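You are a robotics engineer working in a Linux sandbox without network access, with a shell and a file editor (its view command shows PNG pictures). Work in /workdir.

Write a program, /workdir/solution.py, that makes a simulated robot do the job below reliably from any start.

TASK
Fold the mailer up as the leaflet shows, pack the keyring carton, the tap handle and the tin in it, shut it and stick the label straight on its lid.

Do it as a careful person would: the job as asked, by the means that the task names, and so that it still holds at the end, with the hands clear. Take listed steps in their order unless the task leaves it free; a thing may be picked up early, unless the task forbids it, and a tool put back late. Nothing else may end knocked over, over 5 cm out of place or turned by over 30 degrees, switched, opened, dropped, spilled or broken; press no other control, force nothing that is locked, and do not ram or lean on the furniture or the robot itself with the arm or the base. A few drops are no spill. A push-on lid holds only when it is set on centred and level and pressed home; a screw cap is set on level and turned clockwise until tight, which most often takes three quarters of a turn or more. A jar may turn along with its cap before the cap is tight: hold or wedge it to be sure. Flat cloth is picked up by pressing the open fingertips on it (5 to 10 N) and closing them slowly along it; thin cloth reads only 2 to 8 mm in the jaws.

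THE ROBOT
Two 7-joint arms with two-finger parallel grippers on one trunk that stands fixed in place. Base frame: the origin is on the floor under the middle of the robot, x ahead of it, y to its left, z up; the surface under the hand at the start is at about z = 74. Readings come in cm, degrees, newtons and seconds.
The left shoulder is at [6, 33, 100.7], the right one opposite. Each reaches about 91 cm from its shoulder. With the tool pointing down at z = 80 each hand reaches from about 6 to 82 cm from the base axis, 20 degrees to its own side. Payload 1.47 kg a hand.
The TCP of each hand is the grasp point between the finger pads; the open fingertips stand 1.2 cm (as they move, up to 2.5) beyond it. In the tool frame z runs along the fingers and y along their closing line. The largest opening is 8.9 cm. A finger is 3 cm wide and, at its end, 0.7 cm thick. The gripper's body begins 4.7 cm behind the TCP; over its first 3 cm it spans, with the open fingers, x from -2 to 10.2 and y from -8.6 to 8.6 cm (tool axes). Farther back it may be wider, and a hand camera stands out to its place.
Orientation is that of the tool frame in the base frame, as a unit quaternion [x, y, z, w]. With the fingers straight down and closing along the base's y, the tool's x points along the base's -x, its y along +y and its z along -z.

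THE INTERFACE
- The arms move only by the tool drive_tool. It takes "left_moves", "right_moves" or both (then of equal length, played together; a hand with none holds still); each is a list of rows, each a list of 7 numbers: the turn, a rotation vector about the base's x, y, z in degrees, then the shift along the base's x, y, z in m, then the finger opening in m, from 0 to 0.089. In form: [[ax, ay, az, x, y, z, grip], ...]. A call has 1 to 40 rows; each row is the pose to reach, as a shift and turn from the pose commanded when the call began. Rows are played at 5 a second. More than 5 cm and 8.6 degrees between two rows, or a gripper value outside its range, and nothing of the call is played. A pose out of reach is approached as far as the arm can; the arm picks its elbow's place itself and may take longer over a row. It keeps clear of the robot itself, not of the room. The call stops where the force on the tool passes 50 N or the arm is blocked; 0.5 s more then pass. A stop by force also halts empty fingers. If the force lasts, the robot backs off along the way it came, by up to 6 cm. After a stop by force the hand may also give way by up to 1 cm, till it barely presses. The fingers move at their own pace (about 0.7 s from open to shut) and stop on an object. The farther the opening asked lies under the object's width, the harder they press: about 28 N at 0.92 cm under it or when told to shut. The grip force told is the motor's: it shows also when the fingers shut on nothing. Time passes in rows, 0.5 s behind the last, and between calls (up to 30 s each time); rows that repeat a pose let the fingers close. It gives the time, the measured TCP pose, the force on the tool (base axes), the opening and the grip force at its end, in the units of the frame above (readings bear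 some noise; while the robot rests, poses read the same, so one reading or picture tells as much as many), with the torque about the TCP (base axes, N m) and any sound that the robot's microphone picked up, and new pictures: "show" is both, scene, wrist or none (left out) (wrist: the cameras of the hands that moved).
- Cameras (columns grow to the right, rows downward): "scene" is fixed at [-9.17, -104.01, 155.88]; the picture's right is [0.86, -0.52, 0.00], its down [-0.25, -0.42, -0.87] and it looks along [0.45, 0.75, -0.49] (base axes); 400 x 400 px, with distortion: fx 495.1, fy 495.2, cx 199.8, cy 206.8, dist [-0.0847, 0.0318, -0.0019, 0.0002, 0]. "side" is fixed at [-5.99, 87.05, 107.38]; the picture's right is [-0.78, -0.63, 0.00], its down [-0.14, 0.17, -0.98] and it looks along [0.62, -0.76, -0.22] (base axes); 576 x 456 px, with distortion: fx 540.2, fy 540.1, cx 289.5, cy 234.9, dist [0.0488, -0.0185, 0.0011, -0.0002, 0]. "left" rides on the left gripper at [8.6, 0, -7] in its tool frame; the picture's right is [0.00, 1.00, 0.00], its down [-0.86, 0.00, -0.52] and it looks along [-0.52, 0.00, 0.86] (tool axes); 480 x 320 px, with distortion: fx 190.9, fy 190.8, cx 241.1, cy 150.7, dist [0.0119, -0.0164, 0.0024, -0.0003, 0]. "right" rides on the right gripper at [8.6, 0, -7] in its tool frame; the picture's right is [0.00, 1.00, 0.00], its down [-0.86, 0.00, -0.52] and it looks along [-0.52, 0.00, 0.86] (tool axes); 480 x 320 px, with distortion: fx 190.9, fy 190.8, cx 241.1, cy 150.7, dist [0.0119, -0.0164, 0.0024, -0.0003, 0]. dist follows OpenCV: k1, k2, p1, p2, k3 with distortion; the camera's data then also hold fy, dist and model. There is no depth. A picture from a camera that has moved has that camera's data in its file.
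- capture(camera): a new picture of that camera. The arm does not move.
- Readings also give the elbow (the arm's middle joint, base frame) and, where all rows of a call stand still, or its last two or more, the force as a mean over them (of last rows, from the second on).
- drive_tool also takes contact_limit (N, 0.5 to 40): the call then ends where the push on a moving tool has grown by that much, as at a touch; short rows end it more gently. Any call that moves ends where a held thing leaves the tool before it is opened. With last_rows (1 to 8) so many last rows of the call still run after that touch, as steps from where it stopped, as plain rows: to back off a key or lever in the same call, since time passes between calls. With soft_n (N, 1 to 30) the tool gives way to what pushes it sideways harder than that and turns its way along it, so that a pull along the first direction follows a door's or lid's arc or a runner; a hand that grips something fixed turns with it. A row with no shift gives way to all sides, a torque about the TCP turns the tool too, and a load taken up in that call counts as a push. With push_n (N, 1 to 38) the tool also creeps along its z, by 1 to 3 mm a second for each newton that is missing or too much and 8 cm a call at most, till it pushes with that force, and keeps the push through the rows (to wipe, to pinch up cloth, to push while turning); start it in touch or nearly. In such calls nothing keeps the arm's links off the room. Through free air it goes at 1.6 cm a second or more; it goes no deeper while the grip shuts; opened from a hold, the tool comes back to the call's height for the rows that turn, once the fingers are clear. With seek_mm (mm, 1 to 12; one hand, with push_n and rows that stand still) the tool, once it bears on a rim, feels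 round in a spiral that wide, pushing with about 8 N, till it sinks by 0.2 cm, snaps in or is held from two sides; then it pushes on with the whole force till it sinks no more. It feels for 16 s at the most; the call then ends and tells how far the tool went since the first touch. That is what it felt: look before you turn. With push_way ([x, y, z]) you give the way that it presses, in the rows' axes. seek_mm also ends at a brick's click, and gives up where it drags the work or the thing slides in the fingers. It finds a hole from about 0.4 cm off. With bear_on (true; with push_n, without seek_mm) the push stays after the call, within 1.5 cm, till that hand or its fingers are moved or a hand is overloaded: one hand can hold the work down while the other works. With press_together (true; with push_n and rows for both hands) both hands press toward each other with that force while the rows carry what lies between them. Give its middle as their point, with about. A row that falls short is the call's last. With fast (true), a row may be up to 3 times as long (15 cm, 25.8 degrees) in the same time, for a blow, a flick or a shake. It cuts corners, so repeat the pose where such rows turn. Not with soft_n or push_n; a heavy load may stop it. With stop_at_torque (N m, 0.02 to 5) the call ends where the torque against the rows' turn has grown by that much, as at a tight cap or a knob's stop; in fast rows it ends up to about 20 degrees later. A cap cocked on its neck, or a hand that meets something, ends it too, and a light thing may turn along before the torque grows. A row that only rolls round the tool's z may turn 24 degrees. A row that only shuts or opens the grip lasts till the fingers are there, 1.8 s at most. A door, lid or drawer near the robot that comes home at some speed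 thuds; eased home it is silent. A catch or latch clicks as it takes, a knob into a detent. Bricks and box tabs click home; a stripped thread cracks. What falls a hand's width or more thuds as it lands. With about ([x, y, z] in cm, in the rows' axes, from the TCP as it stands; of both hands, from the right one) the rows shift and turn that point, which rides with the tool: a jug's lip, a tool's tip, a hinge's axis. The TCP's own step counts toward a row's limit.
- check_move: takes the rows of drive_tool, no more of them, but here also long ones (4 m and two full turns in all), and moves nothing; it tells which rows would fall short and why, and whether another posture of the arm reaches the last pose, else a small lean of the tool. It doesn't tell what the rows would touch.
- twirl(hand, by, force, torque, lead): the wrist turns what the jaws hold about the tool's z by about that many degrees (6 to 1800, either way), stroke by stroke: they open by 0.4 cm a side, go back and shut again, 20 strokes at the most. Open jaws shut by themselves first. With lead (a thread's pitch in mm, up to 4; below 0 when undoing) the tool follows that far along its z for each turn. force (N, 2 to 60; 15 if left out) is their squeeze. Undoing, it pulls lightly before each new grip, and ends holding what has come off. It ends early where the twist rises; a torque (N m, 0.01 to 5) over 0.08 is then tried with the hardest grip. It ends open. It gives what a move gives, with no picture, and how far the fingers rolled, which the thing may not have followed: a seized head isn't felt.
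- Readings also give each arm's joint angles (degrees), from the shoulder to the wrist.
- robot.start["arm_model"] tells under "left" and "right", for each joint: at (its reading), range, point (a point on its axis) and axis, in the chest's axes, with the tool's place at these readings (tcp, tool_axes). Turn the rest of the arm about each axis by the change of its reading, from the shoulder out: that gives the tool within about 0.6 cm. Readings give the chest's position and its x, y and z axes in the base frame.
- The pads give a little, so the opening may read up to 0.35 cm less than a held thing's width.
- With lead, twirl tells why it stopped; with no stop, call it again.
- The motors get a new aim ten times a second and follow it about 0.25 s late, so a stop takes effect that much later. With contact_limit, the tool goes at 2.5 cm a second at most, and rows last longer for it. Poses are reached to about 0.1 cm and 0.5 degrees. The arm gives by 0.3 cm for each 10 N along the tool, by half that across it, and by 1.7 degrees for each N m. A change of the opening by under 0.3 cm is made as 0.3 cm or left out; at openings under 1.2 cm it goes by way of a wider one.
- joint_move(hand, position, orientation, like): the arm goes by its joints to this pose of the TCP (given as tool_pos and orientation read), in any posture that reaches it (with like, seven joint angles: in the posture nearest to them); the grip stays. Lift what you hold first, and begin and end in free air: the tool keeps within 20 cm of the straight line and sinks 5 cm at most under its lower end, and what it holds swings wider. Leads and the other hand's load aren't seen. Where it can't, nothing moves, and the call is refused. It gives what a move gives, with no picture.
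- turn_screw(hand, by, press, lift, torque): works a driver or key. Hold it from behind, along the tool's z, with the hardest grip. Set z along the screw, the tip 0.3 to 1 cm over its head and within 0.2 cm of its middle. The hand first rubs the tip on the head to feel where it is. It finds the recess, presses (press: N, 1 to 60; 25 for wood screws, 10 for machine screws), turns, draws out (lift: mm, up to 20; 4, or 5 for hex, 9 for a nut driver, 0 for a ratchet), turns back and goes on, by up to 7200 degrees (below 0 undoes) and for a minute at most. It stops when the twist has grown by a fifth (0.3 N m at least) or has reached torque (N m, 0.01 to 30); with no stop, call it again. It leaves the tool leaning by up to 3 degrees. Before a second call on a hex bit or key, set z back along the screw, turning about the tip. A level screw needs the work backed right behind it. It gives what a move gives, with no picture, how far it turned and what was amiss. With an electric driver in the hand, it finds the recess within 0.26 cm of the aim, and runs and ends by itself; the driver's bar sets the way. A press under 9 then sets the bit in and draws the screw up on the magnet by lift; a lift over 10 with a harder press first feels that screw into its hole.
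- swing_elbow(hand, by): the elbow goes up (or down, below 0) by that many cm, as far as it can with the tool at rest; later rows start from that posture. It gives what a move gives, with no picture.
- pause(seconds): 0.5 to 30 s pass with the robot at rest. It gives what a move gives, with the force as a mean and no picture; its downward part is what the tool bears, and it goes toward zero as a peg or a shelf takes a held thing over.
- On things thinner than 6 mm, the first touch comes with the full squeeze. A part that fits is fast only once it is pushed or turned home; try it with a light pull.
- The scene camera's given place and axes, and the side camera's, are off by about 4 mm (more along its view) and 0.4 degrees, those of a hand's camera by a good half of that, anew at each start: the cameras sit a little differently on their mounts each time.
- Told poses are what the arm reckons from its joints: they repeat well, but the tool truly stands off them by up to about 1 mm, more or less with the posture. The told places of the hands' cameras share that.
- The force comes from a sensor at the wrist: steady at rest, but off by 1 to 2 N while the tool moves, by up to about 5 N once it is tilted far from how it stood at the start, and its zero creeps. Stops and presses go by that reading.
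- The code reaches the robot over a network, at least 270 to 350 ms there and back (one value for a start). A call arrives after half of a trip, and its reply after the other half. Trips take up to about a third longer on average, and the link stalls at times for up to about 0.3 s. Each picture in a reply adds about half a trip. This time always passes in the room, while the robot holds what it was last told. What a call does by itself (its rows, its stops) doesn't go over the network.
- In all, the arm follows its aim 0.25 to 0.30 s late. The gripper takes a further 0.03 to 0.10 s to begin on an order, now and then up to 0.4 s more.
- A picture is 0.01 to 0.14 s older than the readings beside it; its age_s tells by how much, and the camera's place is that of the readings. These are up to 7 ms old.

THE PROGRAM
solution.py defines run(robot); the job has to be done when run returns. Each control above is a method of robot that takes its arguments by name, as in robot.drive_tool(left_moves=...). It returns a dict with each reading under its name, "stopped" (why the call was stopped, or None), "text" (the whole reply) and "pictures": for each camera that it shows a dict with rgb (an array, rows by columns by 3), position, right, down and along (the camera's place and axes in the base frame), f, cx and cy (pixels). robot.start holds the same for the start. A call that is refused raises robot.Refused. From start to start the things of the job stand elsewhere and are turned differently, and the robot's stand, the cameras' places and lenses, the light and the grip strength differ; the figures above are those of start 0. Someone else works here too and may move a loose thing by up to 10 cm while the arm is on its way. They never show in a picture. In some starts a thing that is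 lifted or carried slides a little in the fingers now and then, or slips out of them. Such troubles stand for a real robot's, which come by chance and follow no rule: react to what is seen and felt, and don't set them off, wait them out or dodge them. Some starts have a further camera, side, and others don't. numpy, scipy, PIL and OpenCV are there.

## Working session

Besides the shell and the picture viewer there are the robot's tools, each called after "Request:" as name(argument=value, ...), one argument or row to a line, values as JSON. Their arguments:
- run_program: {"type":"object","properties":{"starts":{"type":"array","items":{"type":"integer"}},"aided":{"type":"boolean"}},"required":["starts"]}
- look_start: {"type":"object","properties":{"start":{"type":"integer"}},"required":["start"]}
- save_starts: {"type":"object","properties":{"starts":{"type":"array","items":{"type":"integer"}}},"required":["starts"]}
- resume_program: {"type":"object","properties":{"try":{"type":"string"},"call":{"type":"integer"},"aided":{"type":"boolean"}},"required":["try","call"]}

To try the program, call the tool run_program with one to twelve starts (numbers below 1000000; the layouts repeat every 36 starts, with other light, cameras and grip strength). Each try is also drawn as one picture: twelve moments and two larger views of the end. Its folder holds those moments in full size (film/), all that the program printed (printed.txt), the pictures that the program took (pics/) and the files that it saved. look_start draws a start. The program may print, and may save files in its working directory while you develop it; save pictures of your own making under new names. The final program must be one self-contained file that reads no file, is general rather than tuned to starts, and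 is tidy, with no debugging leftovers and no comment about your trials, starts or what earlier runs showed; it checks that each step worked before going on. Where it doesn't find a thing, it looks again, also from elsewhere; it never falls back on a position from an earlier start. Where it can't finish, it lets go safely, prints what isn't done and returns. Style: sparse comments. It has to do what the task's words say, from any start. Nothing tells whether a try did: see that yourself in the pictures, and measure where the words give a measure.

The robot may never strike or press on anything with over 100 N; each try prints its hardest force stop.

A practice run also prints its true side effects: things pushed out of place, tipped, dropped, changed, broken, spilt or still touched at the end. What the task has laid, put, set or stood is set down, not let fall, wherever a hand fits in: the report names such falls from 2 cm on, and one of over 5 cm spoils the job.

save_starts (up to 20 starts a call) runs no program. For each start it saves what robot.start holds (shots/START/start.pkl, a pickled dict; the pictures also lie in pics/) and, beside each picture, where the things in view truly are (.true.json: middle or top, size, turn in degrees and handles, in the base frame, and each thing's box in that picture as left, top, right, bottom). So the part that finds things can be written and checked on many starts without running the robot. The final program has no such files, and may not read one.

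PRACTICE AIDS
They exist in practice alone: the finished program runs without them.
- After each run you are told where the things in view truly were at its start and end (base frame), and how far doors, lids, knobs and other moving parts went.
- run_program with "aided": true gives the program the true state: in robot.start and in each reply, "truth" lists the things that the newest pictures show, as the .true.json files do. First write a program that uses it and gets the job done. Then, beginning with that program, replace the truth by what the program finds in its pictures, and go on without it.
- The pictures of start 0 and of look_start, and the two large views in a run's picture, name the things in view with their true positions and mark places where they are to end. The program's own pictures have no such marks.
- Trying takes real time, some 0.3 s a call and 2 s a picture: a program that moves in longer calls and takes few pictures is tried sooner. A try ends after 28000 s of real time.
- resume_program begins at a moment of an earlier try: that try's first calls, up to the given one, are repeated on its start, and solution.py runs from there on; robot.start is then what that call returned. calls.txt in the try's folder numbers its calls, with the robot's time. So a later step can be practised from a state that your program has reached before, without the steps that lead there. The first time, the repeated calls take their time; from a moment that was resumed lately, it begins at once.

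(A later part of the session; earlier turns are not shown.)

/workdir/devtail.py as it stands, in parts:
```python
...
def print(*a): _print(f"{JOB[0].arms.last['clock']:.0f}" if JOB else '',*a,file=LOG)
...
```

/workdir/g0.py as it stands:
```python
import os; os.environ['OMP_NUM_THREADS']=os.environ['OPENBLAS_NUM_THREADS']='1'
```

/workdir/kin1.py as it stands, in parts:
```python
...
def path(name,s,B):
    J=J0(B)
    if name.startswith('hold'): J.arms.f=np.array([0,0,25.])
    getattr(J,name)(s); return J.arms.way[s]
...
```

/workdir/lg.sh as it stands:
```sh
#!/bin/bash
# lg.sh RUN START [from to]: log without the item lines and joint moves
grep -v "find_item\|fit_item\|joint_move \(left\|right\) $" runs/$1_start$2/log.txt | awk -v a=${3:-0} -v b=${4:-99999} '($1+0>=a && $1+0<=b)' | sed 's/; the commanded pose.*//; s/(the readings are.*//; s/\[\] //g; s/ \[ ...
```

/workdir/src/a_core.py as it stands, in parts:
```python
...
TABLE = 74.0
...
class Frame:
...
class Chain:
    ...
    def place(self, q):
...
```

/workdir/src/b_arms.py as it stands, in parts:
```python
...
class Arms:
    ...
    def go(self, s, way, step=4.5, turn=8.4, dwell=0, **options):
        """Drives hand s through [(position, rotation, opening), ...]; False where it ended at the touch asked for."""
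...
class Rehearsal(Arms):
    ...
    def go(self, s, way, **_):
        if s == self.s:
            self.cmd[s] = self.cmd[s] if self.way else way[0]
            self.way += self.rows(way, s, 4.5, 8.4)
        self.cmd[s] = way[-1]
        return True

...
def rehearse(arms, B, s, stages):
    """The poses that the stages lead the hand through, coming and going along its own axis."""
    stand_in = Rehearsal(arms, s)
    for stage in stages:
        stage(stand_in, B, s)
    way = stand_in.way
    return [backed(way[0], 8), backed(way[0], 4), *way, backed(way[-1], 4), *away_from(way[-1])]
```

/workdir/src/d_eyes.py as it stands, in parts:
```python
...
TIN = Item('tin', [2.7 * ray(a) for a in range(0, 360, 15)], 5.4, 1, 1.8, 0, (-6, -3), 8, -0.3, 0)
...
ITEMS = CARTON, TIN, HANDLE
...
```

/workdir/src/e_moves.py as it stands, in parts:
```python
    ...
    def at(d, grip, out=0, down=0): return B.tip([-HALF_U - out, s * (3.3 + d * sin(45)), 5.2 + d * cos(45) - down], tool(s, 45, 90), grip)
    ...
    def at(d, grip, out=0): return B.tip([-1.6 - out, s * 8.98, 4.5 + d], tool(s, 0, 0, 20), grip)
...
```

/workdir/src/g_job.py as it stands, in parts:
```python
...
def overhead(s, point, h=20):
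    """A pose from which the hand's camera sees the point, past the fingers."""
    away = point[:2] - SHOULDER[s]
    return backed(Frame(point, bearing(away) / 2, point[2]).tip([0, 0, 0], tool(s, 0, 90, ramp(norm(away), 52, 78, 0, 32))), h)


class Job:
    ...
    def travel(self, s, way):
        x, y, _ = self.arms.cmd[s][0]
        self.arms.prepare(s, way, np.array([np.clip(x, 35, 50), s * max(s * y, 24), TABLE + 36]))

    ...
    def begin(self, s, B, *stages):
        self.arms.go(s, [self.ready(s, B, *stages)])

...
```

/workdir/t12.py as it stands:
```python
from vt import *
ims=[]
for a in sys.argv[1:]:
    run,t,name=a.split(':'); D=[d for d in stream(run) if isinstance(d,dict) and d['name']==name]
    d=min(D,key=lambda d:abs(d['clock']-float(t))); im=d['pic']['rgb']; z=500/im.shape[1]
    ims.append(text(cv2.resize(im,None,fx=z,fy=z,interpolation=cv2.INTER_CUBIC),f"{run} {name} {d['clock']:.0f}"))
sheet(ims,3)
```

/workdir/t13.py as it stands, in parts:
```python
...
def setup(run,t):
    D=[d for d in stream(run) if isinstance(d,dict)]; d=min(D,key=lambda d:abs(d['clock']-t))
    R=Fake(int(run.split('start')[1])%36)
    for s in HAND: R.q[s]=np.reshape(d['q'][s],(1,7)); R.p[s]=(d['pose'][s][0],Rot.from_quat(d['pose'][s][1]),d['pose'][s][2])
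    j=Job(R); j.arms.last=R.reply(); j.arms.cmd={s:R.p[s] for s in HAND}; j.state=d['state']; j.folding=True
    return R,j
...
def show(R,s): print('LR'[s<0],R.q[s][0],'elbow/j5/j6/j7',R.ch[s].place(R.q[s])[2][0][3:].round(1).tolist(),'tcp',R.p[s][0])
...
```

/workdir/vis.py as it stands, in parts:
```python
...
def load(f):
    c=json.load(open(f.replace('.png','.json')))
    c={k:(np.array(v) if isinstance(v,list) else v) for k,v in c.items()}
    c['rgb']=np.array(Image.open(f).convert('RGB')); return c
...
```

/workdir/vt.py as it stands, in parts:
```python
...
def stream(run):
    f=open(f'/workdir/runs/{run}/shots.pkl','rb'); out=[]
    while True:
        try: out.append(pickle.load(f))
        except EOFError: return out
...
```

```bash
cd /workdir && echo S18; W=220 ./lg.sh 065 18; echo S11;  W=200 ./lg.sh 065 11 0 330
```

```text
S18
11 BLANK [43.9, 7.8, 15.2] err [0.0, -0.1, 0.2]
11   label 1.28 @56.4,-15.6,-18 off -0.4,-0.1,-2
11   label 1.29 @56.4,-15.6,-18 off -0.4,-0.1,-2
11 GOAL [41.0, 7.5, -15.0] 1 edge 26.0
11 DRAG tin [53.5, 39.0]
18 DRAG tin [53.5, 39.0]
28 Trouble: there was nothing to press on
30   slide L 0,0,0 0,0,0
58   slide L 0,0,0 -7,5,22 -6,4,23
65   slide R 0,0,0 -5,-3,14 -9,-4,21
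67   slide L -1,8,17/6,-5,23 0,0,0
69   slide R 0,0,0
76 BLANK [41.3, 7.0, 351.8] err [0.1, 0.1, -0.2]
98   slide L 0,0,4 -14,3,39 -12,2,31
98   slide R -5,-5,19
98   STOP stopped in row 8 (right hand):  at 52 N  [-1.0, 2.0, 5.0] [-2.0, -2.0, 5.0]
100 Trouble: stopped in row 8 (right hand): the force on the tool passed its limit at 52 N 
102   slide R 4,3,-14
110 BLANK [41.5, 7.0, 351.8] err [0.1, 0.1, -0.2]
117 BLANK [41.4, 7.0, 351.8] err [0.0, 0.0, -0.2]
132   hold_base R 4,5,-18 -1,-4,14 -3,-7,25
132 LOOK @41.5,7.1,352 q0.98
143   lift_front L -1,0,-5 -6,1,19
143   STOP stopped in row 4 (left hand): the held thing left the tool [0.0, 0.0, 2.0] [-2.0, -3.0, 6.0]
160   lift_front L -6,0,7 -4,-2,-1 0,0,0 -5,1,0 0,0,0 1,0,0
162 LOOK @41.8,7.3,352 q0.98 FW=-0
188   lift_front L 1,0,0 -2,0,8 -10,-1,8 -7,-1,2 -6,0,1 -7,-1,0 -4,1,0 0,0,0
190 LOOK @41.9,7.4,352 q0.96 FW=30
226   lift_back L 0,0,0 0,0,3 3,1,4 4,1,0 3,2,0 5,2,0 1,0,0 0,0,0
228 LOOK @41.9,7.4,352 q0.94 BW=24 ROW=-7(0)
242   hold_side L 0,0,0 -1,0,19 -2,0,23
246 LOOK @41.7,7.3,352 q0.97
265   hold_side R 0,0,-1 -1,-2,16 -2,-3,26g7.3
270 LOOK @41.9,7.3,352 q0.94 L=9(1)
299   fold_back L 0,0,2 0,1,23 -1,0,0
302 LOOK @41.9,7.3,352 q0.88 BW=97 L=1 LBE=-38? RBE=-33(-38)
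322   fold_back_ear L 0,0,0 -1,0,0 0,0,0
325 LOOK @41.9,7.3,352 q0.90 BW=80 LBE=87?
340   hold_side L 0,0,0 -1,1,18 -3,1,25g7.3
344 LOOK @41.9,7.3,352 q0.89
356   STOP stopped in row 3 (right hand):  at 50 N  [-1.0, 1.0, 4.0] [-1.0, 0.0, 1.0]
357 Trouble: stopped in row 3 (right hand): the force on the tool passed its limit at 50 N 
360   fold_back_ear R 0,0,1
367 LOOK @41.9,7.3,352 q0.95 BW=80? RBE=-36?
380   hold_side L 0,0,0 -1,0,16 -2,0,24
380 LOOK @41.9,7.2,352 q0.88
387   STOP stopped in row 3 (right hand):  at 50 N  [-2.0, 1.0, 5.0] [-2.0, -0.0, 2.0]
389 Trouble: stopped in row 3 (right hand): the force on the tool passed its limit at 50 N 
391   fold_back_ear R -1,-1,2
397 LOOK @41.9,7.3,352 q0.95 BW=80? RBE=-35?
410   hold_side L 0,0,0 -2,1,19 -2,1,23
410 LOOK @42.0,7.3,352 q0.89
418   STOP stopped in row 3 (right hand):  at 50 N  [-0.0, 2.0, 5.0] [-1.0, 0.0, 1.0]
419 Trouble: stopped in row 3 (right hand): the force on the tool passed its limit at 50 N 
421   fold_back_ear R -1,0,2
428 LOOK @41.9,7.3,352 q0.95 BW=80? RBE=-36?
440   hold_side L 0,0,0 -2,1,18 -3,0,23
440 LOOK @42.0,7.3,352 q0.90
447   STOP stopped in row 3 (right hand):  at 63 N  [-2.0, 1.0, 6.0] [-3.0, -1.0, 2.0]
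449 Trouble: stopped in row 3 (right hand): the force on the tool passed its limit at 63 N 
451   fold_back_ear R -2,-2,2
457 LOOK @42.0,7.3,352 q0.95 BW=81? RBE=-35?
463 Stopped, because the crease ('back ear', -1) doesn't stay bent. Not done: folding the mailer, packing, shutting the lid, labelling.
S11
16 BLANK [40.9, 7.0, 351.3] err [-0.2, 0.0, 0.3]
16   label 1.43 @51.0,-24.8,-30 off -0.4,0.1,2
16   label 0.53 @51.8,-25.2,-12 off 0.4,-0.3,20
30 GOAL [45.0, 13.5, -5.0] 1 edge 25.75
30 DRAG tap handle [34.0, 42.0]
34 DRAG tap handle [58.0, 43.5]
52   slide L -1,0,0 -1,0,5 -2,-1,11 -2,-1,7 0,0,0
56 DRAG keyring carton [35.5, 43.5]
59 DRAG keyring carton [35.5, 43.5]
80   slide L 0,0,0 -1,0,5 -2,1,7 3,0,7 1,-1,0
80   SHORT left hand out of reach, approached as far as the arm can: row 1 (row 1: the arm would meet the robot's body; short by 1.2 cm and 0.0 degrees) {'left': [-142.3, 74.4, 100.3, 167.7, -87.4, 60
81 Trouble: the left arm fell short
112   slide L 1,-1,0 -8,5,24 -7,4,21
116   slide R 0,0,0 -4,-5,16 -6,-8,22
116   STOP stopped in row 3 (right hand):  at 50 N  [0.0, 1.0, 2.0] [-0.0, -0.0, -0.0]
117 Trouble: stopped in row 3 (right hand): the force on the tool passed its limit at 50 N 
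119   slide L 0,1,2/-0,-0,0
127 BLANK [41.8, 8.0, 352.1] err [-0.2, 0.2, 0.1]
148   slide L 0,0,0 -7,4,25 -6,3,23
152   slide R 0,0,0 -3,-6,16 -5,-9,24
152   STOP stopped in row 3 (right hand):  at 50 N  [-0.0, -1.0, 3.0] [0.0, -0.0, 1.0]
153 Trouble: stopped in row 3 (right hand): the force on the tool passed its limit at 50 N 
155   slide L 0,-1,2/0,-0,1
164 BLANK [42.6, 8.8, 352.5] err [-0.2, 0.2, -0.5]
187   slide L 0,0,0 -5,3,20 -6,4,22
190   slide R 0,0,0 -4,-7,18 -5,-8,22
190   STOP stopped in row 2 (right hand):  at 50 N  [-0.0, 0.0, 2.0] [-1.0, -0.0, 2.0]
192 Trouble: stopped in row 2 (right hand): the force on the tool passed its limit at 50 N 
193   slide L 0,0,2/-0,-0,3
202 BLANK [43.1, 9.2, 352.2] err [-0.1, 0.2, 0.2]
224   slide L 0,0,0 -7,4,23 -7,4,23
227   slide R 0,0,0 -5,-4,15 -7,-7,23
227   STOP stopped in row 3 (right hand):  at 50 N  [-0.0, -0.0, 2.0] [0.0, 0.0, -0.0]
229 Trouble: stopped in row 3 (right hand): the force on the tool passed its limit at 50 N 
230   slide L 0,0,2/-0,1,0
239 BLANK [43.7, 9.7, 352.5] err [-0.1, 0.1, -0.5]
260   slide L 0,0,0 -7,3,24 -7,3,24
264   slide R 0,0,0 -4,-5,16 -6,-8,24
264   STOP stopped in row 4 (right hand):  at 50 N  [-1.0, -1.0, 2.0] [0.0, -0.0, 1.0]
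265 Trouble: stopped in row 4 (right hand): the force on the tool passed its limit at 50 N 
267   slide L -1,-1,2/-0,-1,1
274 BLANK [44.7, 11.4, 354.0] err [-0.2, 0.1, 0.0]
282 BLANK [44.9, 11.5, 354.0] err [0.0, 0.3, 0.1]
294   hold_base R 0,0,0 -2,-3,10 -5,-8,28
294 LOOK @45.0,11.6,354 q0.99 err 0.1,0.3,-0.3
319   lift_front L 0,0,0 -1,0,6 -9,-1,7 -6,0,0 -4,-2,-1 -5,-1,-1 -3,0,1 1,-1,0
321 LOOK @45.6,11.7,355 q0.97 err 0.3,0.2,0.1 FW=28(32)
```

```bash
cd /workdir; cat > t16.py <<'E'
from vt import *
for run in sys.argv[1:]:
    D=[d for d in stream(run) if isinstance(d,dict) and d['name']=='left' and 'find_blank' in d['tag']]
    print(run,[(int(d['clock']),[np.round(d['pose'][s][0]-[52,26*s,112],1).tolist() for s in (1,-1)]) for d in D[:-1]])
E
python3 t16.py 065_start18 065_start2 065_start4 065_start5 065_start19 | cut -c1-700; tail -12 runs/065_start2/calls.txt | cut -c1-250; python3 t12.py 065_start13:48:left 065_start13:62:left 065_start13:84:left 065_start2:748:left 065_start2:748:right 065_start2:748:scene
```

```text
065_start18 [(76, [[-0.3, -0.2, -0.8], [-1.2, -0.3, -1.6]]), (109, [[-0.0, -0.1, -0.2], [0.0, -0.0, -0.1]])]
065_start2 [(83, [[-0.0, 0.1, -0.1], [0.0, 0.0, -0.1]]), (120, [[-0.0, 0.1, -0.1], [-0.0, 0.1, -0.0]]), (157, [[0.0, 0.0, -0.1], [-0.1, -0.0, -0.0]]), (196, [[-1.0, 0.4, -1.5], [0.1, -0.2, -1.2]])]
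065_start4 [(101, [[-0.7, 0.6, -1.4], [-0.9, 0.3, -1.4]])]
065_start5 [(90, [[0.0, 0.0, -0.0], [-0.0, 0.1, 0.0]]), (126, [[-0.1, 0.0, -0.1], [-0.0, 0.1, 0.0]])]
065_start19 [(128, [[-0.1, -0.2, -0.1], [0.0, -0.1, -0.1]]), (168, [[-0.1, -0.1, -0.1], [-0.0, -0.0, 0.0]]), (211, [[-0.9, 0.7, -1.6], [-0.8, 0.6, -1.4]]), (236, [[-0.0, 0.0, 0.0], [-0.0, 0.0, 0.0]]), (277, [[-0.7, -0.3, -1.3], [-0.8, -0.4, -1.4]]), (318, [[-0.6, 0.1, -1.3], [-0.6, 0.0, -1.2]]), (345, [[0.0, -0.1, -0.1], [-0.1, 0.1, 0.0]]), (386, [[-0.5, 0.2, -1.2], [-0.5, 0.2, -1.3]]), (428, [[-0.5, 0.2, -1.1], [-0.5, 0.2, -1.2]]), (472, [[-0.7, 0.3, -1.4], [-0.6, 0.4, -1.2]]), (514, [[-0.5, 0.2, -1.2], [-0.4, 0.1, -1.0]]), (557, [[-0.8, 0.4, -1.3], [-0.6, 0.3, -1.1]]), (601, [[-0.6, 0.3, -1.3], [-0.6, 0.0, -1.1]]), (630, [[0.1, 0.0, -0.0], [-0.1, 0.0, 0.0]]), (676, [[-0.4, 0.2, -1.3], [-0.
370 745.5 s joint_move
371 747.3 s drive_tool
372 748.4 s drive_tool
373 748.7 s capture
374 749.2 s capture
375 750.2 s capture
376 751.8 s drive_tool
377 753.5 s joint_move
378 756.5 s drive_tool
379 758.2 s drive_tool
380 761.7 s drive_tool
381 762.8 s drive_tool
```

View /tmp/m.png

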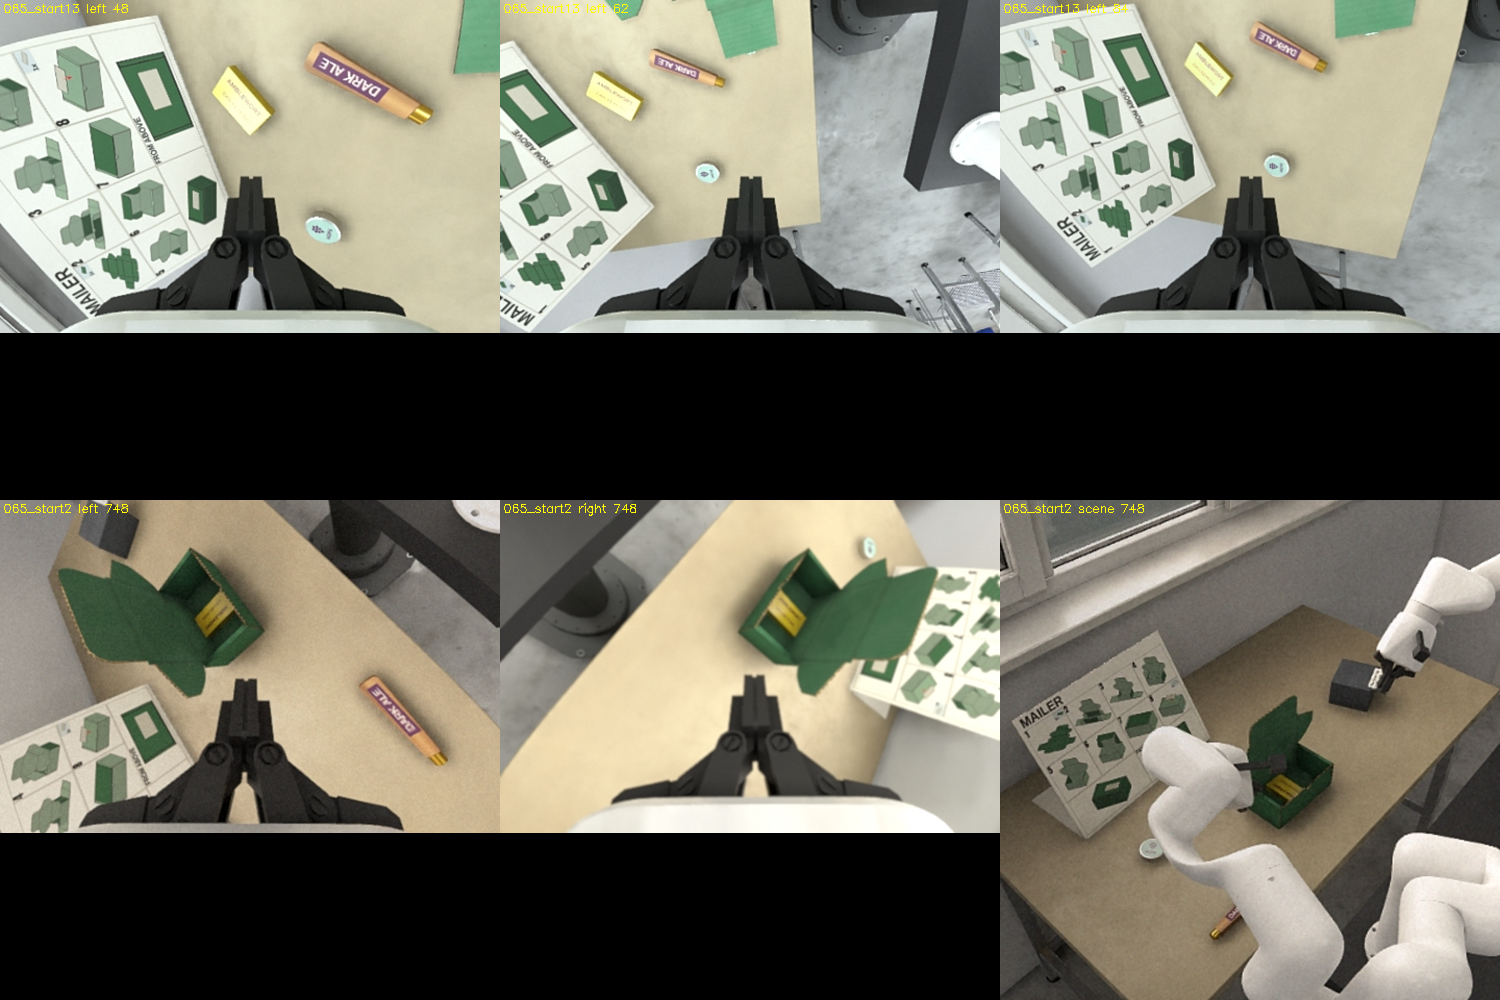

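```bash
cd /workdir && cat t13.py; cat t14.py | head -30; grep "find_item\|fit_item" runs/065_start2/log.txt | tail -5; grep -n "joint_move\|STOP" runs/065_start2/log.txt | tail -4; W=200 ./lg.sh 065 19 0 800 | grep -v "slide\|Trouble"
```

```text
from fake2 import *
from vt import stream
def setup(run,t):
    D=[d for d in stream(run) if isinstance(d,dict)]; d=min(D,key=lambda d:abs(d['clock']-t))
    R=Fake(int(run.split('start')[1])%36)
    for s in HAND: R.q[s]=np.reshape(d['q'][s],(1,7)); R.p[s]=(d['pose'][s][0],Rot.from_quat(d['pose'][s][1]),d['pose'][s][2])
    j=Job(R); j.arms.last=R.reply(); j.arms.cmd={s:R.p[s] for s in HAND}; j.state=d['state']; j.folding=True
    return R,j
np.set_printoptions(precision=1,suppress=True,linewidth=170)
def show(R,s): print('LR'[s<0],R.q[s][0],'elbow/j5/j6/j7',R.ch[s].place(R.q[s])[2][0][3:].round(1).tolist(),'tcp',R.p[s][0])
if __name__=='__main__':
    R,j=setup('060_start16',293); print('label',layout(16)[2].o,layout(16)[2].yaw, placed(FEEDER,layout(16)[2]))
    j.begin(-1,j.box,hold_side); hold_side(j.arms,j.box,-1); show(R,-1); show(R,1)
    R,j=setup('060_start17',789); show(R,1)
    j.begin(-1,j.box,lift_side,roll_side,close_side,seat_side); lift_side(j.arms,j.box,-1); show(R,-1)
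    B=j.box;s=-1
    for a in (52,62,72,82): j.arms.go(s,[on_side(B,s,a,42)]); show(R,-1)
    print(R.ch[1].points,R.ch[1].at,R.ch[1].tcp)
from vt import *
class Ar: 
    class robot: start={'pictures':{}}
E_=Eyes(Ar)
def mounts_at(run,clock):
    f=open(f'/workdir/runs/{run}/jobs.pkl','rb'); d=None
    while True:
        try: e=pickle.load(f)
        except EOFError: break
        if d is None or e['clock']<=clock+1: d=e
    return d['mounts']
if __name__=='__main__':
  for st in (0,1,3,7,24,30,35):
    run=f'060_start{st}'
    for D,before,exp,true,known,got in looks(run):
        if 'flap' in exp and abs(got[SLOT['flap']]-true[SLOT['flap']])>20:
            V=views_of([d for d in D if d['name'] in('left','right')][-2:],mounts_at(run,D[-1]['clock']))
            s=got.copy(); out=[]
            for a in range(0,126,10): s[SLOT['flap']]=a; out.append(E_.agreement(V,s))
            print(st,round(true[SLOT['flap']]),np.round(np.array(out)-max(out)).astype(int))
42   find_item keyring carton 0.70 @62.5,40.2,135 off -0.1,0.0,0
42   fit_item keyring carton @62.6,40.3,135 off 0.0,0.1,-0 0.70
702   find_item keyring carton 0.71 @62.4,40.3,135 off -0.2,0.1,0
702   fit_item keyring carton @62.5,40.4,135 off -0.1,0.2,0 0.59
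725   fit_item keyring carton @47.8,43.5,178 off 0.1,-0.2,-0 0.61
95:706   joint_move left 
100:741   joint_move left 
102:752   joint_move left 
103:754   STOP stopped in row 11 (right hand):  at 68 N  [2.0, -3.0, -3.0] [1.0, -0.0, -1.0]
12 BLANK [52.0, -5.1, 349.8] err [-0.1, 0.0, -0.0]
12   label 1.01 @54.8,-43.6,36 off -0.5,0.8,4
12   label 0.44 @45.5,10.0,-30 off -9.7,54.4,-62
12 GOAL [50.0, 3.0, 10.0] 1 edge 40.75
12 DRAG tap handle [53.5, 34.5]
19 DRAG tap handle [53.5, 34.5]
39 DRAG keyring carton [67.0, 28.5]
42 DRAG keyring carton [67.0, 28.5]
61 DRAG tin [46.0, 45.0]
65 DRAG tin [46.0, 45.0]
116   STOP stopped in row 3 (right hand):  at 50 N  [-2.0, 1.0, 6.0] [-0.0, 1.0, 1.0]
129 BLANK [52.4, -4.7, 351.5] err [-0.0, 0.1, -0.2]
157   STOP stopped in row 6 (right hand):  at 50 N  [1.0, 1.0, 1.0] [-0.0, 0.0, 1.0]
169 BLANK [52.1, -0.4, 2.6] err [0.0, 0.0, -0.1]
211 BLANK [50.5, 3.3, 10.7] err [-0.0, 0.1, -0.4]
225   STOP stopped in row 5 (left hand):  at 50 N  [0.0, -0.0, 2.0] [0.0, -1.0, 0.0]
237 BLANK [50.5, 3.3, 10.7] err [-0.1, 0.1, -0.1]
277 BLANK [50.3, 2.9, 10.5] err [0.0, 0.0, -0.2]
318 BLANK [50.3, 2.9, 10.1] err [-0.1, 0.1, -0.0]
333   STOP stopped in row 5 (left hand):  at 50 N  [1.0, -0.0, 1.0] [0.0, -0.0, 1.0]
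345 BLANK [50.3, 2.9, 10.2] err [0.0, 0.0, -0.1]
386 BLANK [50.2, 2.9, 10.2] err [0.0, 0.0, -0.2]
428 BLANK [50.4, 2.8, 10.0] err [0.0, 0.0, 0.1]
473 BLANK [50.2, 3.0, 10.2] err [0.0, 0.1, 0.0]
515 BLANK [50.4, 2.8, 10.0] err [-0.0, 0.0, 0.1]
557 BLANK [50.3, 2.9, 10.0] err [-0.0, 0.1, -0.2]
601 BLANK [50.2, 2.9, 10.1] err [0.0, 0.0, -0.2]
618   STOP stopped in row 5 (left hand):  at 50 N  [1.0, -0.0, 0.0] [1.0, -0.0, 1.0]
630 BLANK [50.2, 2.9, 10.1] err [0.0, 0.0, -0.1]
676 BLANK [50.2, 2.9, 10.0] err [-0.0, 0.1, -0.2]
691   STOP stopped in row 5 (left hand):  at 50 N  [1.0, 0.0, 2.0] [1.0, -0.0, 1.0]
703 BLANK [50.2, 2.8, 10.2] err [0.0, 0.0, 0.0]
746 BLANK [50.2, 2.8, 10.1] err [0.0, 0.0, -0.0]
761   STOP stopped in row 5 (left hand):  at 50 N  [1.0, 0.0, 2.0] [1.0, -1.0, 1.0]
772 BLANK [50.2, 2.8, 10.1] err [0.0, 0.0, -0.0]
```

```bash
cd /workdir && export W=230; echo S12; ./lg.sh 065 12 0 20 | grep -v label; ./lg.sh 065 12 205 345 | grep -v Trouble; ./lg.sh 065 12 570 720| grep -v Trouble; ./lg.sh 065 12 790 935; echo S19;  ./lg.sh 065 19 955 1090| grep -v Trouble; echo S5; ./lg.sh 065 5 160 215| grep -v Trouble; echo S10; ./lg.sh 065 10 160 205| grep -v Trouble; cat > /tmp/a.py <<'E'
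import sys; sys.path.insert(0,'/workdir')
from t13 import *
R,j=setup('065_start2',748); show(R,1); show(R,-1)
from vt import stream
T=[d for d in stream('065_start2') if isinstance(d,dict) and 'tin' in d['truth']][-1]['truth']['tin']['centre']; print(T)
jm=R.joint_move
def J(**k): r=jm(**k); print('jm',k['position'],np.round(k['like'])); show(R,1); return r
R.joint_move=J
j.travel(1,[overhead(1,np.r_[T[:2],TABLE])]); show(R,1)
E
python3 /tmp/a.py
```

```text
S12
12 BLANK [49.6, -3.6, 346.8] err [0.3, 0.0, 0.1]
12 GOAL [45.0, 6.0, -15.0] -1 edge 26.25
12 DRAG tin [41.5, 33.0]
19 DRAG tin [41.5, 33.0]
226   fold_back R 0,0,1 3,0,19 -1,0,0
228 LOOK @46.3,5.8,342 q0.87 BW=92 LBE=-24(-28) RBE=-17?
239   fold_back_ear R 0,0,1
239   STOP stopped in row 1 (right hand): the arm was blocked (forearm on something outside) [-2.0, -1.0, 4.0] [3.0, -1.0, 2.0]
243   fold_back_ear R 0,0,0
250 LOOK @46.2,5.8,342 q0.95 BW=93? RBE=-27?
262   hold_side L 0,0,0 -3,0,19 -4,0,23
262 LOOK @46.3,5.8,342 q0.93
273   fold_back_ear R 0,0,1
273   STOP stopped in row 1 (right hand): the arm was blocked (forearm on something outside) [-3.0, -2.0, 5.0] [3.0, -0.0, 2.0]
277   fold_back_ear R 0,0,0
283 LOOK @46.3,5.8,343 q0.96 BW=93? RBE=-27?
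295   hold_side L 0,0,0 -2,0,17 -5,1,25
295 LOOK @46.3,5.8,343 q0.93
307   fold_back_ear R 1,0,1
307   STOP stopped in row 1 (right hand): the arm was blocked (forearm on something outside) [-3.0, -1.0, 5.0] [3.0, -0.0, 2.0]
312   fold_back_ear R 0,1,1
318 LOOK @46.3,5.7,343 q0.95 BW=93? RBE=-28?
330   hold_side L 0,0,0 -6,1,20 -5,1,22
330 LOOK @46.4,5.8,343 q0.93
584   hold_front L -1,-2,0g0.3 -3,-1,10g0.3
584 LOOK @47.5,5.5,343 q0.80 err 0.3,-0.0,-0.4 FW=86(90)
601   SHORT right hand out of reach, approached as far as the arm can: row 1 (row 1: the arm would meet the robot's body; short by 3.7 cm and 0.0 degrees) {'right': [-48.0, -83.8, 46.7, 150.8, 73.9, 101.5, 175.4]}
602   SHORT right hand out of reach, approached as far as the arm can: row 1 (row 1: the arm would meet the robot's body; short by 2.9 cm and 0.0 degrees) {'right': [-48.1, -83.5, 46.3, 150.5, 73.5, 101.7, 175.4]}
619 LOOK @47.3,5.5,343 q0.94 RFE=-0
629   hold_front L -1,-2,0g0.3 -3,-1,12g0.3
629 LOOK @47.6,5.4,343 q0.83 err 0.3,-0.0,-0.5 FW=87(90)
648   SHORT right hand out of reach, approached as far as the arm can: row 1 (row 1: the arm would meet the robot's body; short by 3.3 cm and 0.0 degrees) {'right': [-48.1, -83.4, 47.4, 150.8, 74.7, 101.1, 175.3]}
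649   SHORT right hand out of reach, approached as far as the arm can: row 1 (row 1: the arm would meet the robot's body; short by 3.0 cm and 0.0 degrees) {'right': [-48.1, -83.2, 47.1, 150.6, 74.4, 101.1, 175.3]}
665 LOOK @47.4,5.4,343 q0.94 RFE=-0
675   hold_front L 0,-2,0g0.3 -3,-1,12g0.3
675 LOOK @47.7,5.2,342 q0.82 err 0.3,-0.1,-0.6 FW=87(90)
694   SHORT right hand out of reach, approached as far as the arm can: row 1 (row 1: the arm would meet the robot's body; short by 3.2 cm and 0.0 degrees) {'right': [-48.1, -83.6, 47.6, 151.0, 74.7, 101.0, 175.4]}
695   SHORT right hand out of reach, approached as far as the arm can: row 1 (row 1: the arm would meet the robot's body; short by 3.0 cm and 0.0 degrees) {'right': [-48.1, -83.3, 47.3, 150.7, 74.4, 101.1, 175.4]}
711 LOOK @47.6,5.3,342 q0.94 RFE=-0
792   close_side R 0,-4,4 0,-4,7g2.1 0,-6,7g0.9 0,0,-1
797   seat_side R 0,0,0 -5,-6,20* 0,0,0
799 LOOK @48.1,5.4,343 q0.85 err 0.3,0.1,0.1 BW=93(89)
819 Trouble: a finger came down on something by the keyring carton
822   pick_up L 0,0,0 -1,0,2
828 LOOK @48.0,5.3,343 q0.92
853   pick_up L 0,1,0 0,0,0 0,0,2g4.9 0,0,0g4.9
858   bring L 0,0,-1g4.9
868   stow L 0,0,-1g4.9 0,0,-1g4.9 0,0,0g4.9 0,0,0 0,0,0
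872 LOOK @48.1,5.3,343 q0.92
891   pick_up L 0,0,0 0,0,0 0,0,0g5.3 0,0,0g5.3
891   STOP stopped in row 9 (left hand): the held thing left the tool [-0.0, -0.0, 0.0] [2.0, -0.0, 1.0]
893 Trouble: stopped in row 9 (left hand): the held thing left the tool
895   bring L 0,0,0
901 LOOK @48.0,5.2,343 q0.92
924   pick_up L 0,0,0 0,0,0 0,0,0g5.4 0,0,0g5.4
928   bring L 0,0,0g5.4
S19
967   hold_base R -1,-2,9 -6,-5,23 -6,-5,23
967 LOOK @50.3,3.0,11 q0.98
979   lift_front L 0,0,0 0,0,0
979   STOP stopped in row 7 (right hand):  at 50 N  [0.0, 0.0, 0.0] [1.0, -2.0, 4.0]
983   lift_front L 0,0,0
992 LOOK @50.6,3.1,11 q0.99 FW=1?
1005   hold_base R 1,1,-9 -5,-4,18 -6,-5,22
1005 LOOK @50.6,3.2,11 q0.98
1033   lift_front L 0,0,0 0,0,0 -7,-1,1 -6,-2,-1 -6,-3,-1 -7,-1,-2 -3,1,-2 0,0,0
1035 LOOK @51.5,3.6,12 q0.97 FW=31
1056   lift_back L 0,0,0 -1,0,3 2,1,4 0,0,0 -1,0,0 1,1,0
1056   SHORT left hand out of reach, approached as far as the arm can: row 13 (row 13: joint 3, 7 at its end (1 is at the shoulder); short by 0.5 cm and 5.0 degree {'left': [-169.1, -33.7, 175.2, 96.5, 33.6, 44.5, -175.8]}
1059   SHORT left hand out of reach, approached as far as the arm can: row 1 (row 1: joint 3, 7 at its end (1 is at the shoulder); short by 0.5 cm and 4.0 degrees) {'left': [-168.9, -33.7, 175.1, 96.3, 33.6, 44.7, -175.6]}
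1060   SHORT left hand out of reach, approached as far as the arm can: row 1 (row 1: joint 3, 7 at its end (1 is at the shoulder); short by 0.5 cm and 4.0 degrees) {'left': [-169.1, -33.6, 175.1, 96.3, 34.1, 45.1, -175.4]}
1062   SHORT left hand out of reach, approached as far as the arm can: row 1 (row 1: joint 3, 7 at its end (1 is at the shoulder); short by 0.4 cm and 4.0 degrees) {'left': [-168.9, -33.6, 175.1, 96.1, 34.1, 45.3, -175.2]}
1063   SHORT left hand out of reach, approached as far as the arm can: row 1 (row 1: joint 3, 7 at its end (1 is at the shoulder); short by 0.5 cm and 4.0 degrees) {'left': [-169.2, -33.4, 175.2, 96.4, 34.6, 45.2, -175.8]}
1064   SHORT left hand out of reach, approached as far as the arm can: row 1 (row 1: joint 3, 7 at its end (1 is at the shoulder); short by 0.4 cm and 4.0 degrees) {'left': [-168.9, -33.2, 175.1, 96.5, 34.7, 45.0, -175.2]}
1065   SHORT left hand out of reach, approached as far as the arm can: row 1 (row 1: joint 3, 7 at its end (1 is at the shoulder); short by 0.5 cm and 4.0 degrees) {'left': [-168.9, -33.0, 175.0, 96.6, 34.7, 45.1, -175.1]}
1066   SHORT left hand out of reach, approached as far as the arm can: row 1 (row 1: joint 3, 7 at its end (1 is at the shoulder); short by 0.5 cm and 4.0 degrees) {'left': [-169.2, -33.0, 175.3, 96.7, 35.3, 45.0, -175.6]}
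1067   SHORT left hand out of reach, approached as far as the arm can: row 1 (row 1: joint 3, 7 at its end (1 is at the shoulder); short by 0.9 cm and 8.0 degrees) {'left': [-169.1, -32.9, 175.2, 96.9, 35.3, 44.9, -175.7]}
1071   lift_back L 0,0,0
1078   STOP stopped in row 3 (right hand): the held thing left the tool [2.0, 0.0, -1.0] [2.0, -0.0, 0.0]
1083 LOOK @51.2,3.4,12 q0.99 BW=-2?
S5
174   lift_front L 0,1,1 1,0,0 -8,-2,1 -7,-2,-1 -6,-3,-3 -12,-2,2 1,0,-1 0,0,0
177 LOOK @43.2,2.5,354 q0.99 FW=1
198   lift_front L 0,0,0 0,0,0 -9,0,4 -9,-1,-5 -10,-1,0
198   STOP stopped in row 2 (right hand):  at 50 N  [0.0, 0.0, -0.0] [-3.0, -1.0, 2.0]
202   lift_front L 0,0,-1
208 LOOK @43.5,2.5,354 q0.99 err 0.2,0.2,0.0 FW=2?
S10
161   slide L -3,0,13 -13,2,33 -10,2,27
167   slide R -1,-2,10 -9,-11,25 -7,-10,23
169   slide L 6,9,7/6,7,12 4,0,-13
170   slide R 1,1,-10
179 BLANK [42.9, 14.6, 354.4] err [-0.2, 0.0, 0.4]
186 BLANK [43.0, 14.7, 354.4] err [-0.1, 0.2, -0.1]
192   STOP stopped in row 5 (right hand):  at 50 N  [0.0, -0.0, 0.0] [-1.0, 0.0, 1.0]
195   hold_base R 1,2,-8
199 LOOK @43.0,14.7,354 q0.99 FW=3?
L [  63.3  -72.4  -69.3  131.6  -24.6   81.7 -120.4] elbow/j5/j6/j7 [[-1.9, 59.6, 111.3], [32.5, 55.2, 116.6], [32.5, 55.2, 116.6], [39.6, 47.2, 110.4]] tcp [39.2 37.6 98.9]
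R [-91.8  44.  123.1 149.   -6.5  33.2 -96.1] elbow/j5/j6/j7 [[9.8, -51.4, 123.8], [31.0, -24.9, 114.7], [31.0, -24.9, 114.7], [37.3, -15.3, 110.4]] tcp [37.7 -5.6 98.9]
[57.4, 48.0, 74.9]
L [ 97.6 -33.9 -99.2 103.8 -35.7  71.6 -73.8] elbow/j5/j6/j7 [[13.4, 49.2, 124.6], [48.3, 48.8, 120.9], [48.3, 48.8, 120.9], [56.2, 47.8, 111.4]] tcp [56.7 47.9 96.4]
```

```bash
cd /workdir && cat >> t13.py <<'E'
def setup2(run,t):
    R,j=setup(run,t); f=open(f'/workdir/runs/{run}/jobs.pkl','rb'); d=None
    while True:
        try: e=pickle.load(f)
        except EOFError: break
        if d is None or e['clock']<=t+1: d=e
    fr=lambda x: x and Frame(x[0],x[1],x[0][2])
    j.state,j.edge,j.label,j.locked=d['state'],d['edge'],fr(d['label']),d['locked']; j.items={i:fr(d['items'][i.name]) for i in ITEMS if i.name in d['items']}
    for c in j.arms.chains.values(): c.feeder=j.label.at([4.5,0,0])[:2]
    jm=R.joint_move
    def J(**k): r=jm(**k); print('jm',np.round(k['position']),np.round(k['like'])); return r
    R.joint_move=J
    return R,j
E
cat > /tmp/a.py <<'E'
import sys; sys.path.insert(0,'/workdir')
from t13 import *
R,j=setup2('065_start2',748); print(j.items[TIN].o, R.ch[1].limits.tolist())
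j.travel(1,[overhead(1,j.items[TIN].o)]); show(R,1)
R,j=setup2('065_start12',228); print(j.label.o,j.label.yaw); show(R,-1)
B=j.box; j.begin(-1,B,fold_back_ear); show(R,-1)
w=rehearse(j.arms,B,-1,[fold_back_ear]); j.arms.go(-1,w[:4]); show(R,-1)
R,j=setup2('065_start12',584); B=j.box; show(R,-1); j.begin(-1,B,fold_front_ear); show(R,-1)
for q,s in (([-48.0, -83.8, 46.7, 150.8, 73.9, 101.5, 175.4],-1),([-142.3, 74.4, 100.3, 167.7, -87.4, 60,0],1)):
    p,M,P,_=R.ch[s].place(np.array([q])); print(p,P[0].round(1).tolist(),M[0].T.round(2).tolist())
E
python3 /tmp/a.py; grep -h "robot's body" runs/0[56]*/log.txt | sed 's/.*body//' | cut -c1-140 | awk 'NR%2==1' | head; ls runs/065_start2 runs/065_start2/film; cat runs/065_start2/printed.txt | tail -5 | cut -c1-400; cat fake2.py | head -60
```

```text
[ 57.5 -20.6  74. ] [[-175.0, 175.0], [-116.0, 118.0], [-175.0, 175.0], [-3.0, 181.0], [-175.0, 175.0], [-95.0, 178.0], [-175.0, 175.0]]
jm [ 39.  38. 110.] [ 36. -61. -33. 141. -25.  68. -98.]
L [ 57.3  21.1  -5.5 103.2 -20.6  33.3 -45.4] elbow/j5/j6/j7 [[14.8, 20.3, 126.2], [35.1, -5.3, 113.3], [35.1, -5.3, 113.3], [41.6, -13.8, 107.2]] tcp [ 47.9 -16.5  93.9]
[ 44.7 -35.6  81.5] 0
R [ 55.8 -59.5 -32.6 167.7  -3.8  35.2 -85.2] elbow/j5/j6/j7 [[-4.6, -53.6, 119.4], [21.0, -30.2, 114.0], [21.0, -30.2, 114.0], [29.0, -21.5, 110.4]] tcp [ 31.9 -12.4  98.9]
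jm [ 35. -24. 110.] [ 53. -73. -48. 148.  -0.  63. -60.]
R [  94.9  -56.7 -100.8  143.4   -3.    24.6  -90. ] elbow/j5/j6/j7 [[13.3, -57.5, 116.0], [38.0, -39.0, 99.2], [38.0, -39.0, 99.2], [46.8, -32.5, 93.5]] tcp [ 48.8 -20.5  84.7]
R [ 121.7  -63.5 -114.9  137.5   -3.2    6.3  -89.7] elbow/j5/j6/j7 [[24.3, -53.6, 111.8], [40.1, -29.3, 92.0], [40.1, -29.3, 92.0], [48.9, -22.8, 86.3]] tcp [ 50.9 -10.8  77.5]
R [  -1.2  -50.4   18.7  161.1   58.9   59.1 -132.5] elbow/j5/j6/j7 [[-13.4, -30.9, 123.2], [20.9, -25.7, 117.6], [20.9, -25.7, 117.6], [30.1, -21.8, 110.4]] tcp [ 33.  -12.6  98.9]
jm [ 35. -24. 110.] [  84.  -79.  -38.  137.  -38.   87. -106.]
R [ 96.6 -57.5 -58.1 159.3 -59.3  45.6 -80.4] elbow/j5/j6/j7 [[13.1, -55.5, 118.8], [25.9, -23.6, 111.7], [25.9, -23.6, 111.7], [28.5, -13.0, 106.0]] tcp [31.5 -7.3 92.4]
[[ 33.  -11.8  98.8]] [[6.0, -33.0, 100.7], [6.0, -33.0, 100.7], [-13.5, -11.4, 103.9], [-10.4, -9.1, 107.4], [20.8, -18.2, 120.6], [20.8, -18.2, 120.6], [29.9, -17.4, 112.3]] [[-0.95, 0.3, -0.09], [0.23, 0.88, 0.42], [0.21, 0.37, -0.9]]
[[35.3 43.4 82.4]] [[6.0, 33.0, 100.7], [6.0, 33.0, 100.7], [-16.3, 50.3, 108.6], [-13.0, 54.2, 109.5], [20.8, 46.6, 103.5], [20.8, 46.6, 103.5], [30.3, 43.1, 96.5]] [[0.82, -0.49, 0.28], [-0.46, -0.87, -0.18], [0.34, 0.02, -0.94]]
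; short by 1.2 cm and 0.0 degrees) {'left': [-142.3, 74.4, 100.3, 167.7, -87.4, 60.0, 33.1]}
; short by 2.9 cm and 0.0 degrees) {'right': [-48.1, -83.5, 46.3, 150.5, 73.5, 101.7, 175.4]}
; short by 3.0 cm and 0.0 degrees) {'right': [-48.1, -83.2, 47.1, 150.6, 74.4, 101.1, 175.3]}
; short by 3.0 cm and 0.0 degrees) {'right': [-48.1, -83.3, 47.3, 150.7, 74.4, 101.1, 175.4]}
runs/065_start2:
calls.txt
film
film.png
jobs.pkl
log.txt
pics
printed.txt
shots.pkl
solution.py

runs/065_start2/film:
00_0s.png
01_50s.png
02_87s.png
03_139s.png
04_215s.png
05_280s.png
06_357s.png
07_432s.png
08_506s.png
09_599s.png
10_673s.png
11_763s.png
763 Stopped, because stopped in row 11 (right hand): the force on the tool passed its limit at 68 N (the readings are from after the stop) (hand on the other arm); the commanded pose is now the measur
import g0
from lay import *
import g_job
from g_job import *
import t5
class Fake:
    class Refused(Exception): pass
    def __init__(f,start):
        f.start=pickle.load(open(f'/workdir/shots/{start}/start.pkl','rb')); r=f.start
        f.ch={s:Chain(s,r['arm_model'][HAND[s]],r['chest position']) for s in HAND}
        f.q={s:np.array([r[HAND[s]+'_joint angles']],float) for s in HAND}
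        f.p={s:(np.array(r[HAND[s]+'_tool_pos'],float),Rot.from_quat(r[HAND[s]+'_orientation']),8.9) for s in HAND}
        f.t=0; f.bad={}; f.jm=0; f.near={}
    def reply(f):
        r={'stopped':None,'text':'heard: click','clock':f.t,'pictures':{}}
        for s,h in HAND.items():
            r.update({h+'_tool_pos':f.p[s][0],h+'_orientation':f.p[s][1].as_quat(),h+'_opening':np.nan,h+'_ft_force':[np.nan]*3,h+'_joint angles':f.q[s][0]})
        return r
    def who(f):
        fr=sys._getframe(3); names=[]
        while fr: names.append(fr.f_code.co_name); fr=fr.f_back
        names=[n for n in names if n not in('go','send','together','prepare','attempt','held_work','pry','press','<lambda>','drive_tool')]
        return '<'.join(names[:3] if names[0] in('travel',) else names[:1])
    def put(f,s,pose):
        c=f.ch[s]; room=c.follow(f.q[s],[pose])[0]; q0=f.q[s][0]; f.q[s],ok,P=c.reach(f.q[s],pose); f.p[s]=pose; q=f.q[s][0]; P=P[0]
        if room<3: 
            m={**{f'j{i+1}':min(q[i]-c.limits[i,0],c.limits[i,1]-q[i]) for i in range(7)},'reach':90 if ok[0] else -90,'str':q[3]-30,'fast':35-np.abs(q-q0).max(),'ez':2*(P[3,2]-92),'ey':2*(s*P[3,1]-12),'wz':4*(P[5,2]-84.5)}
            k=f.who()+'LR'[s<0]; f.bad[k]=min(f.bad.get(k,(99,)),(round(room),min(m,key=m.get)))
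    def drive_tool(f,left_moves=None,right_moves=None,push_n=None,push_way=None,**kw):
        for s,w in ((1,left_moves),(-1,right_moves)):
          P=f.p[s]
          for r in w or []:
            extra=np.array(push_way)*0.8 if push_n and not push_way[2] else 0
            f.put(s,(P[0]+np.array(r[3:6])*100+extra,Rot.from_rotvec(np.radians(r[:3]))*P[1],r[6]*100))
        f.t+=0.9+0.2*len(left_moves or right_moves)
        return f.reply()
    def joint_move(f,hand,position,orientation,like):
        s=1 if hand=='left' else -1; pose=(np.array(position),Rot.from_quat(orientation),f.p[s][2])
        f.q[s]=f.ch[s].reach(np.array([like],float),pose,60)[0]; f.p[s]=pose; f.t+=3; f.jm+=1
        return f.reply()
def sim(st):
    B,I,L,xe=layout(st); R=Fake(st); t0=time.time()
    class J(Job):
        def survey(j):
            for s in HAND: j.travel(s,[(np.array([52,24*s,TABLE+38]),tool(s,0,90),0)]); j.go_home(s)
            j.state=np.r_[B.o[:2],B.yaw,np.zeros(16)]; j.items=dict(I); j.label=L; j.edge=xe
            for c in [*j.arms.chains.values(),*R.ch.values()]: c.feeder=L.at([4.5,0,0])[:2]
            return Layout(j.arms,xe,L,t5.leaflet(st,B,I))
        def seek(j,item): j.travel(1,[overhead(1,j.items[item].o)])
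        def seek_label(j): j.travel(-1,[overhead(-1,j.label.o)])
        def find_blank(j): pass
        def slide(j,poses,z,spots,*a):
            Job.slide(j,poses,z,spots,*a)
            if len(spots)==2 and z<76:
                p=poses[0]+0.7*(poses[-1]-poses[0]); j.state[:3]=*carried([(-PIVOT,0)],p)[0],p[2]; out.append('S')
        def slid(j,item,turn): return 0,0
        def label_on_lid(j): return True
        def label_grasp(j): r=Job.label_grasp(j); out.append(r); return r
        def look(j,e=None):
            for c,a in (e or {}).items(): j.state[3+CREASES.index(c)]=a
```

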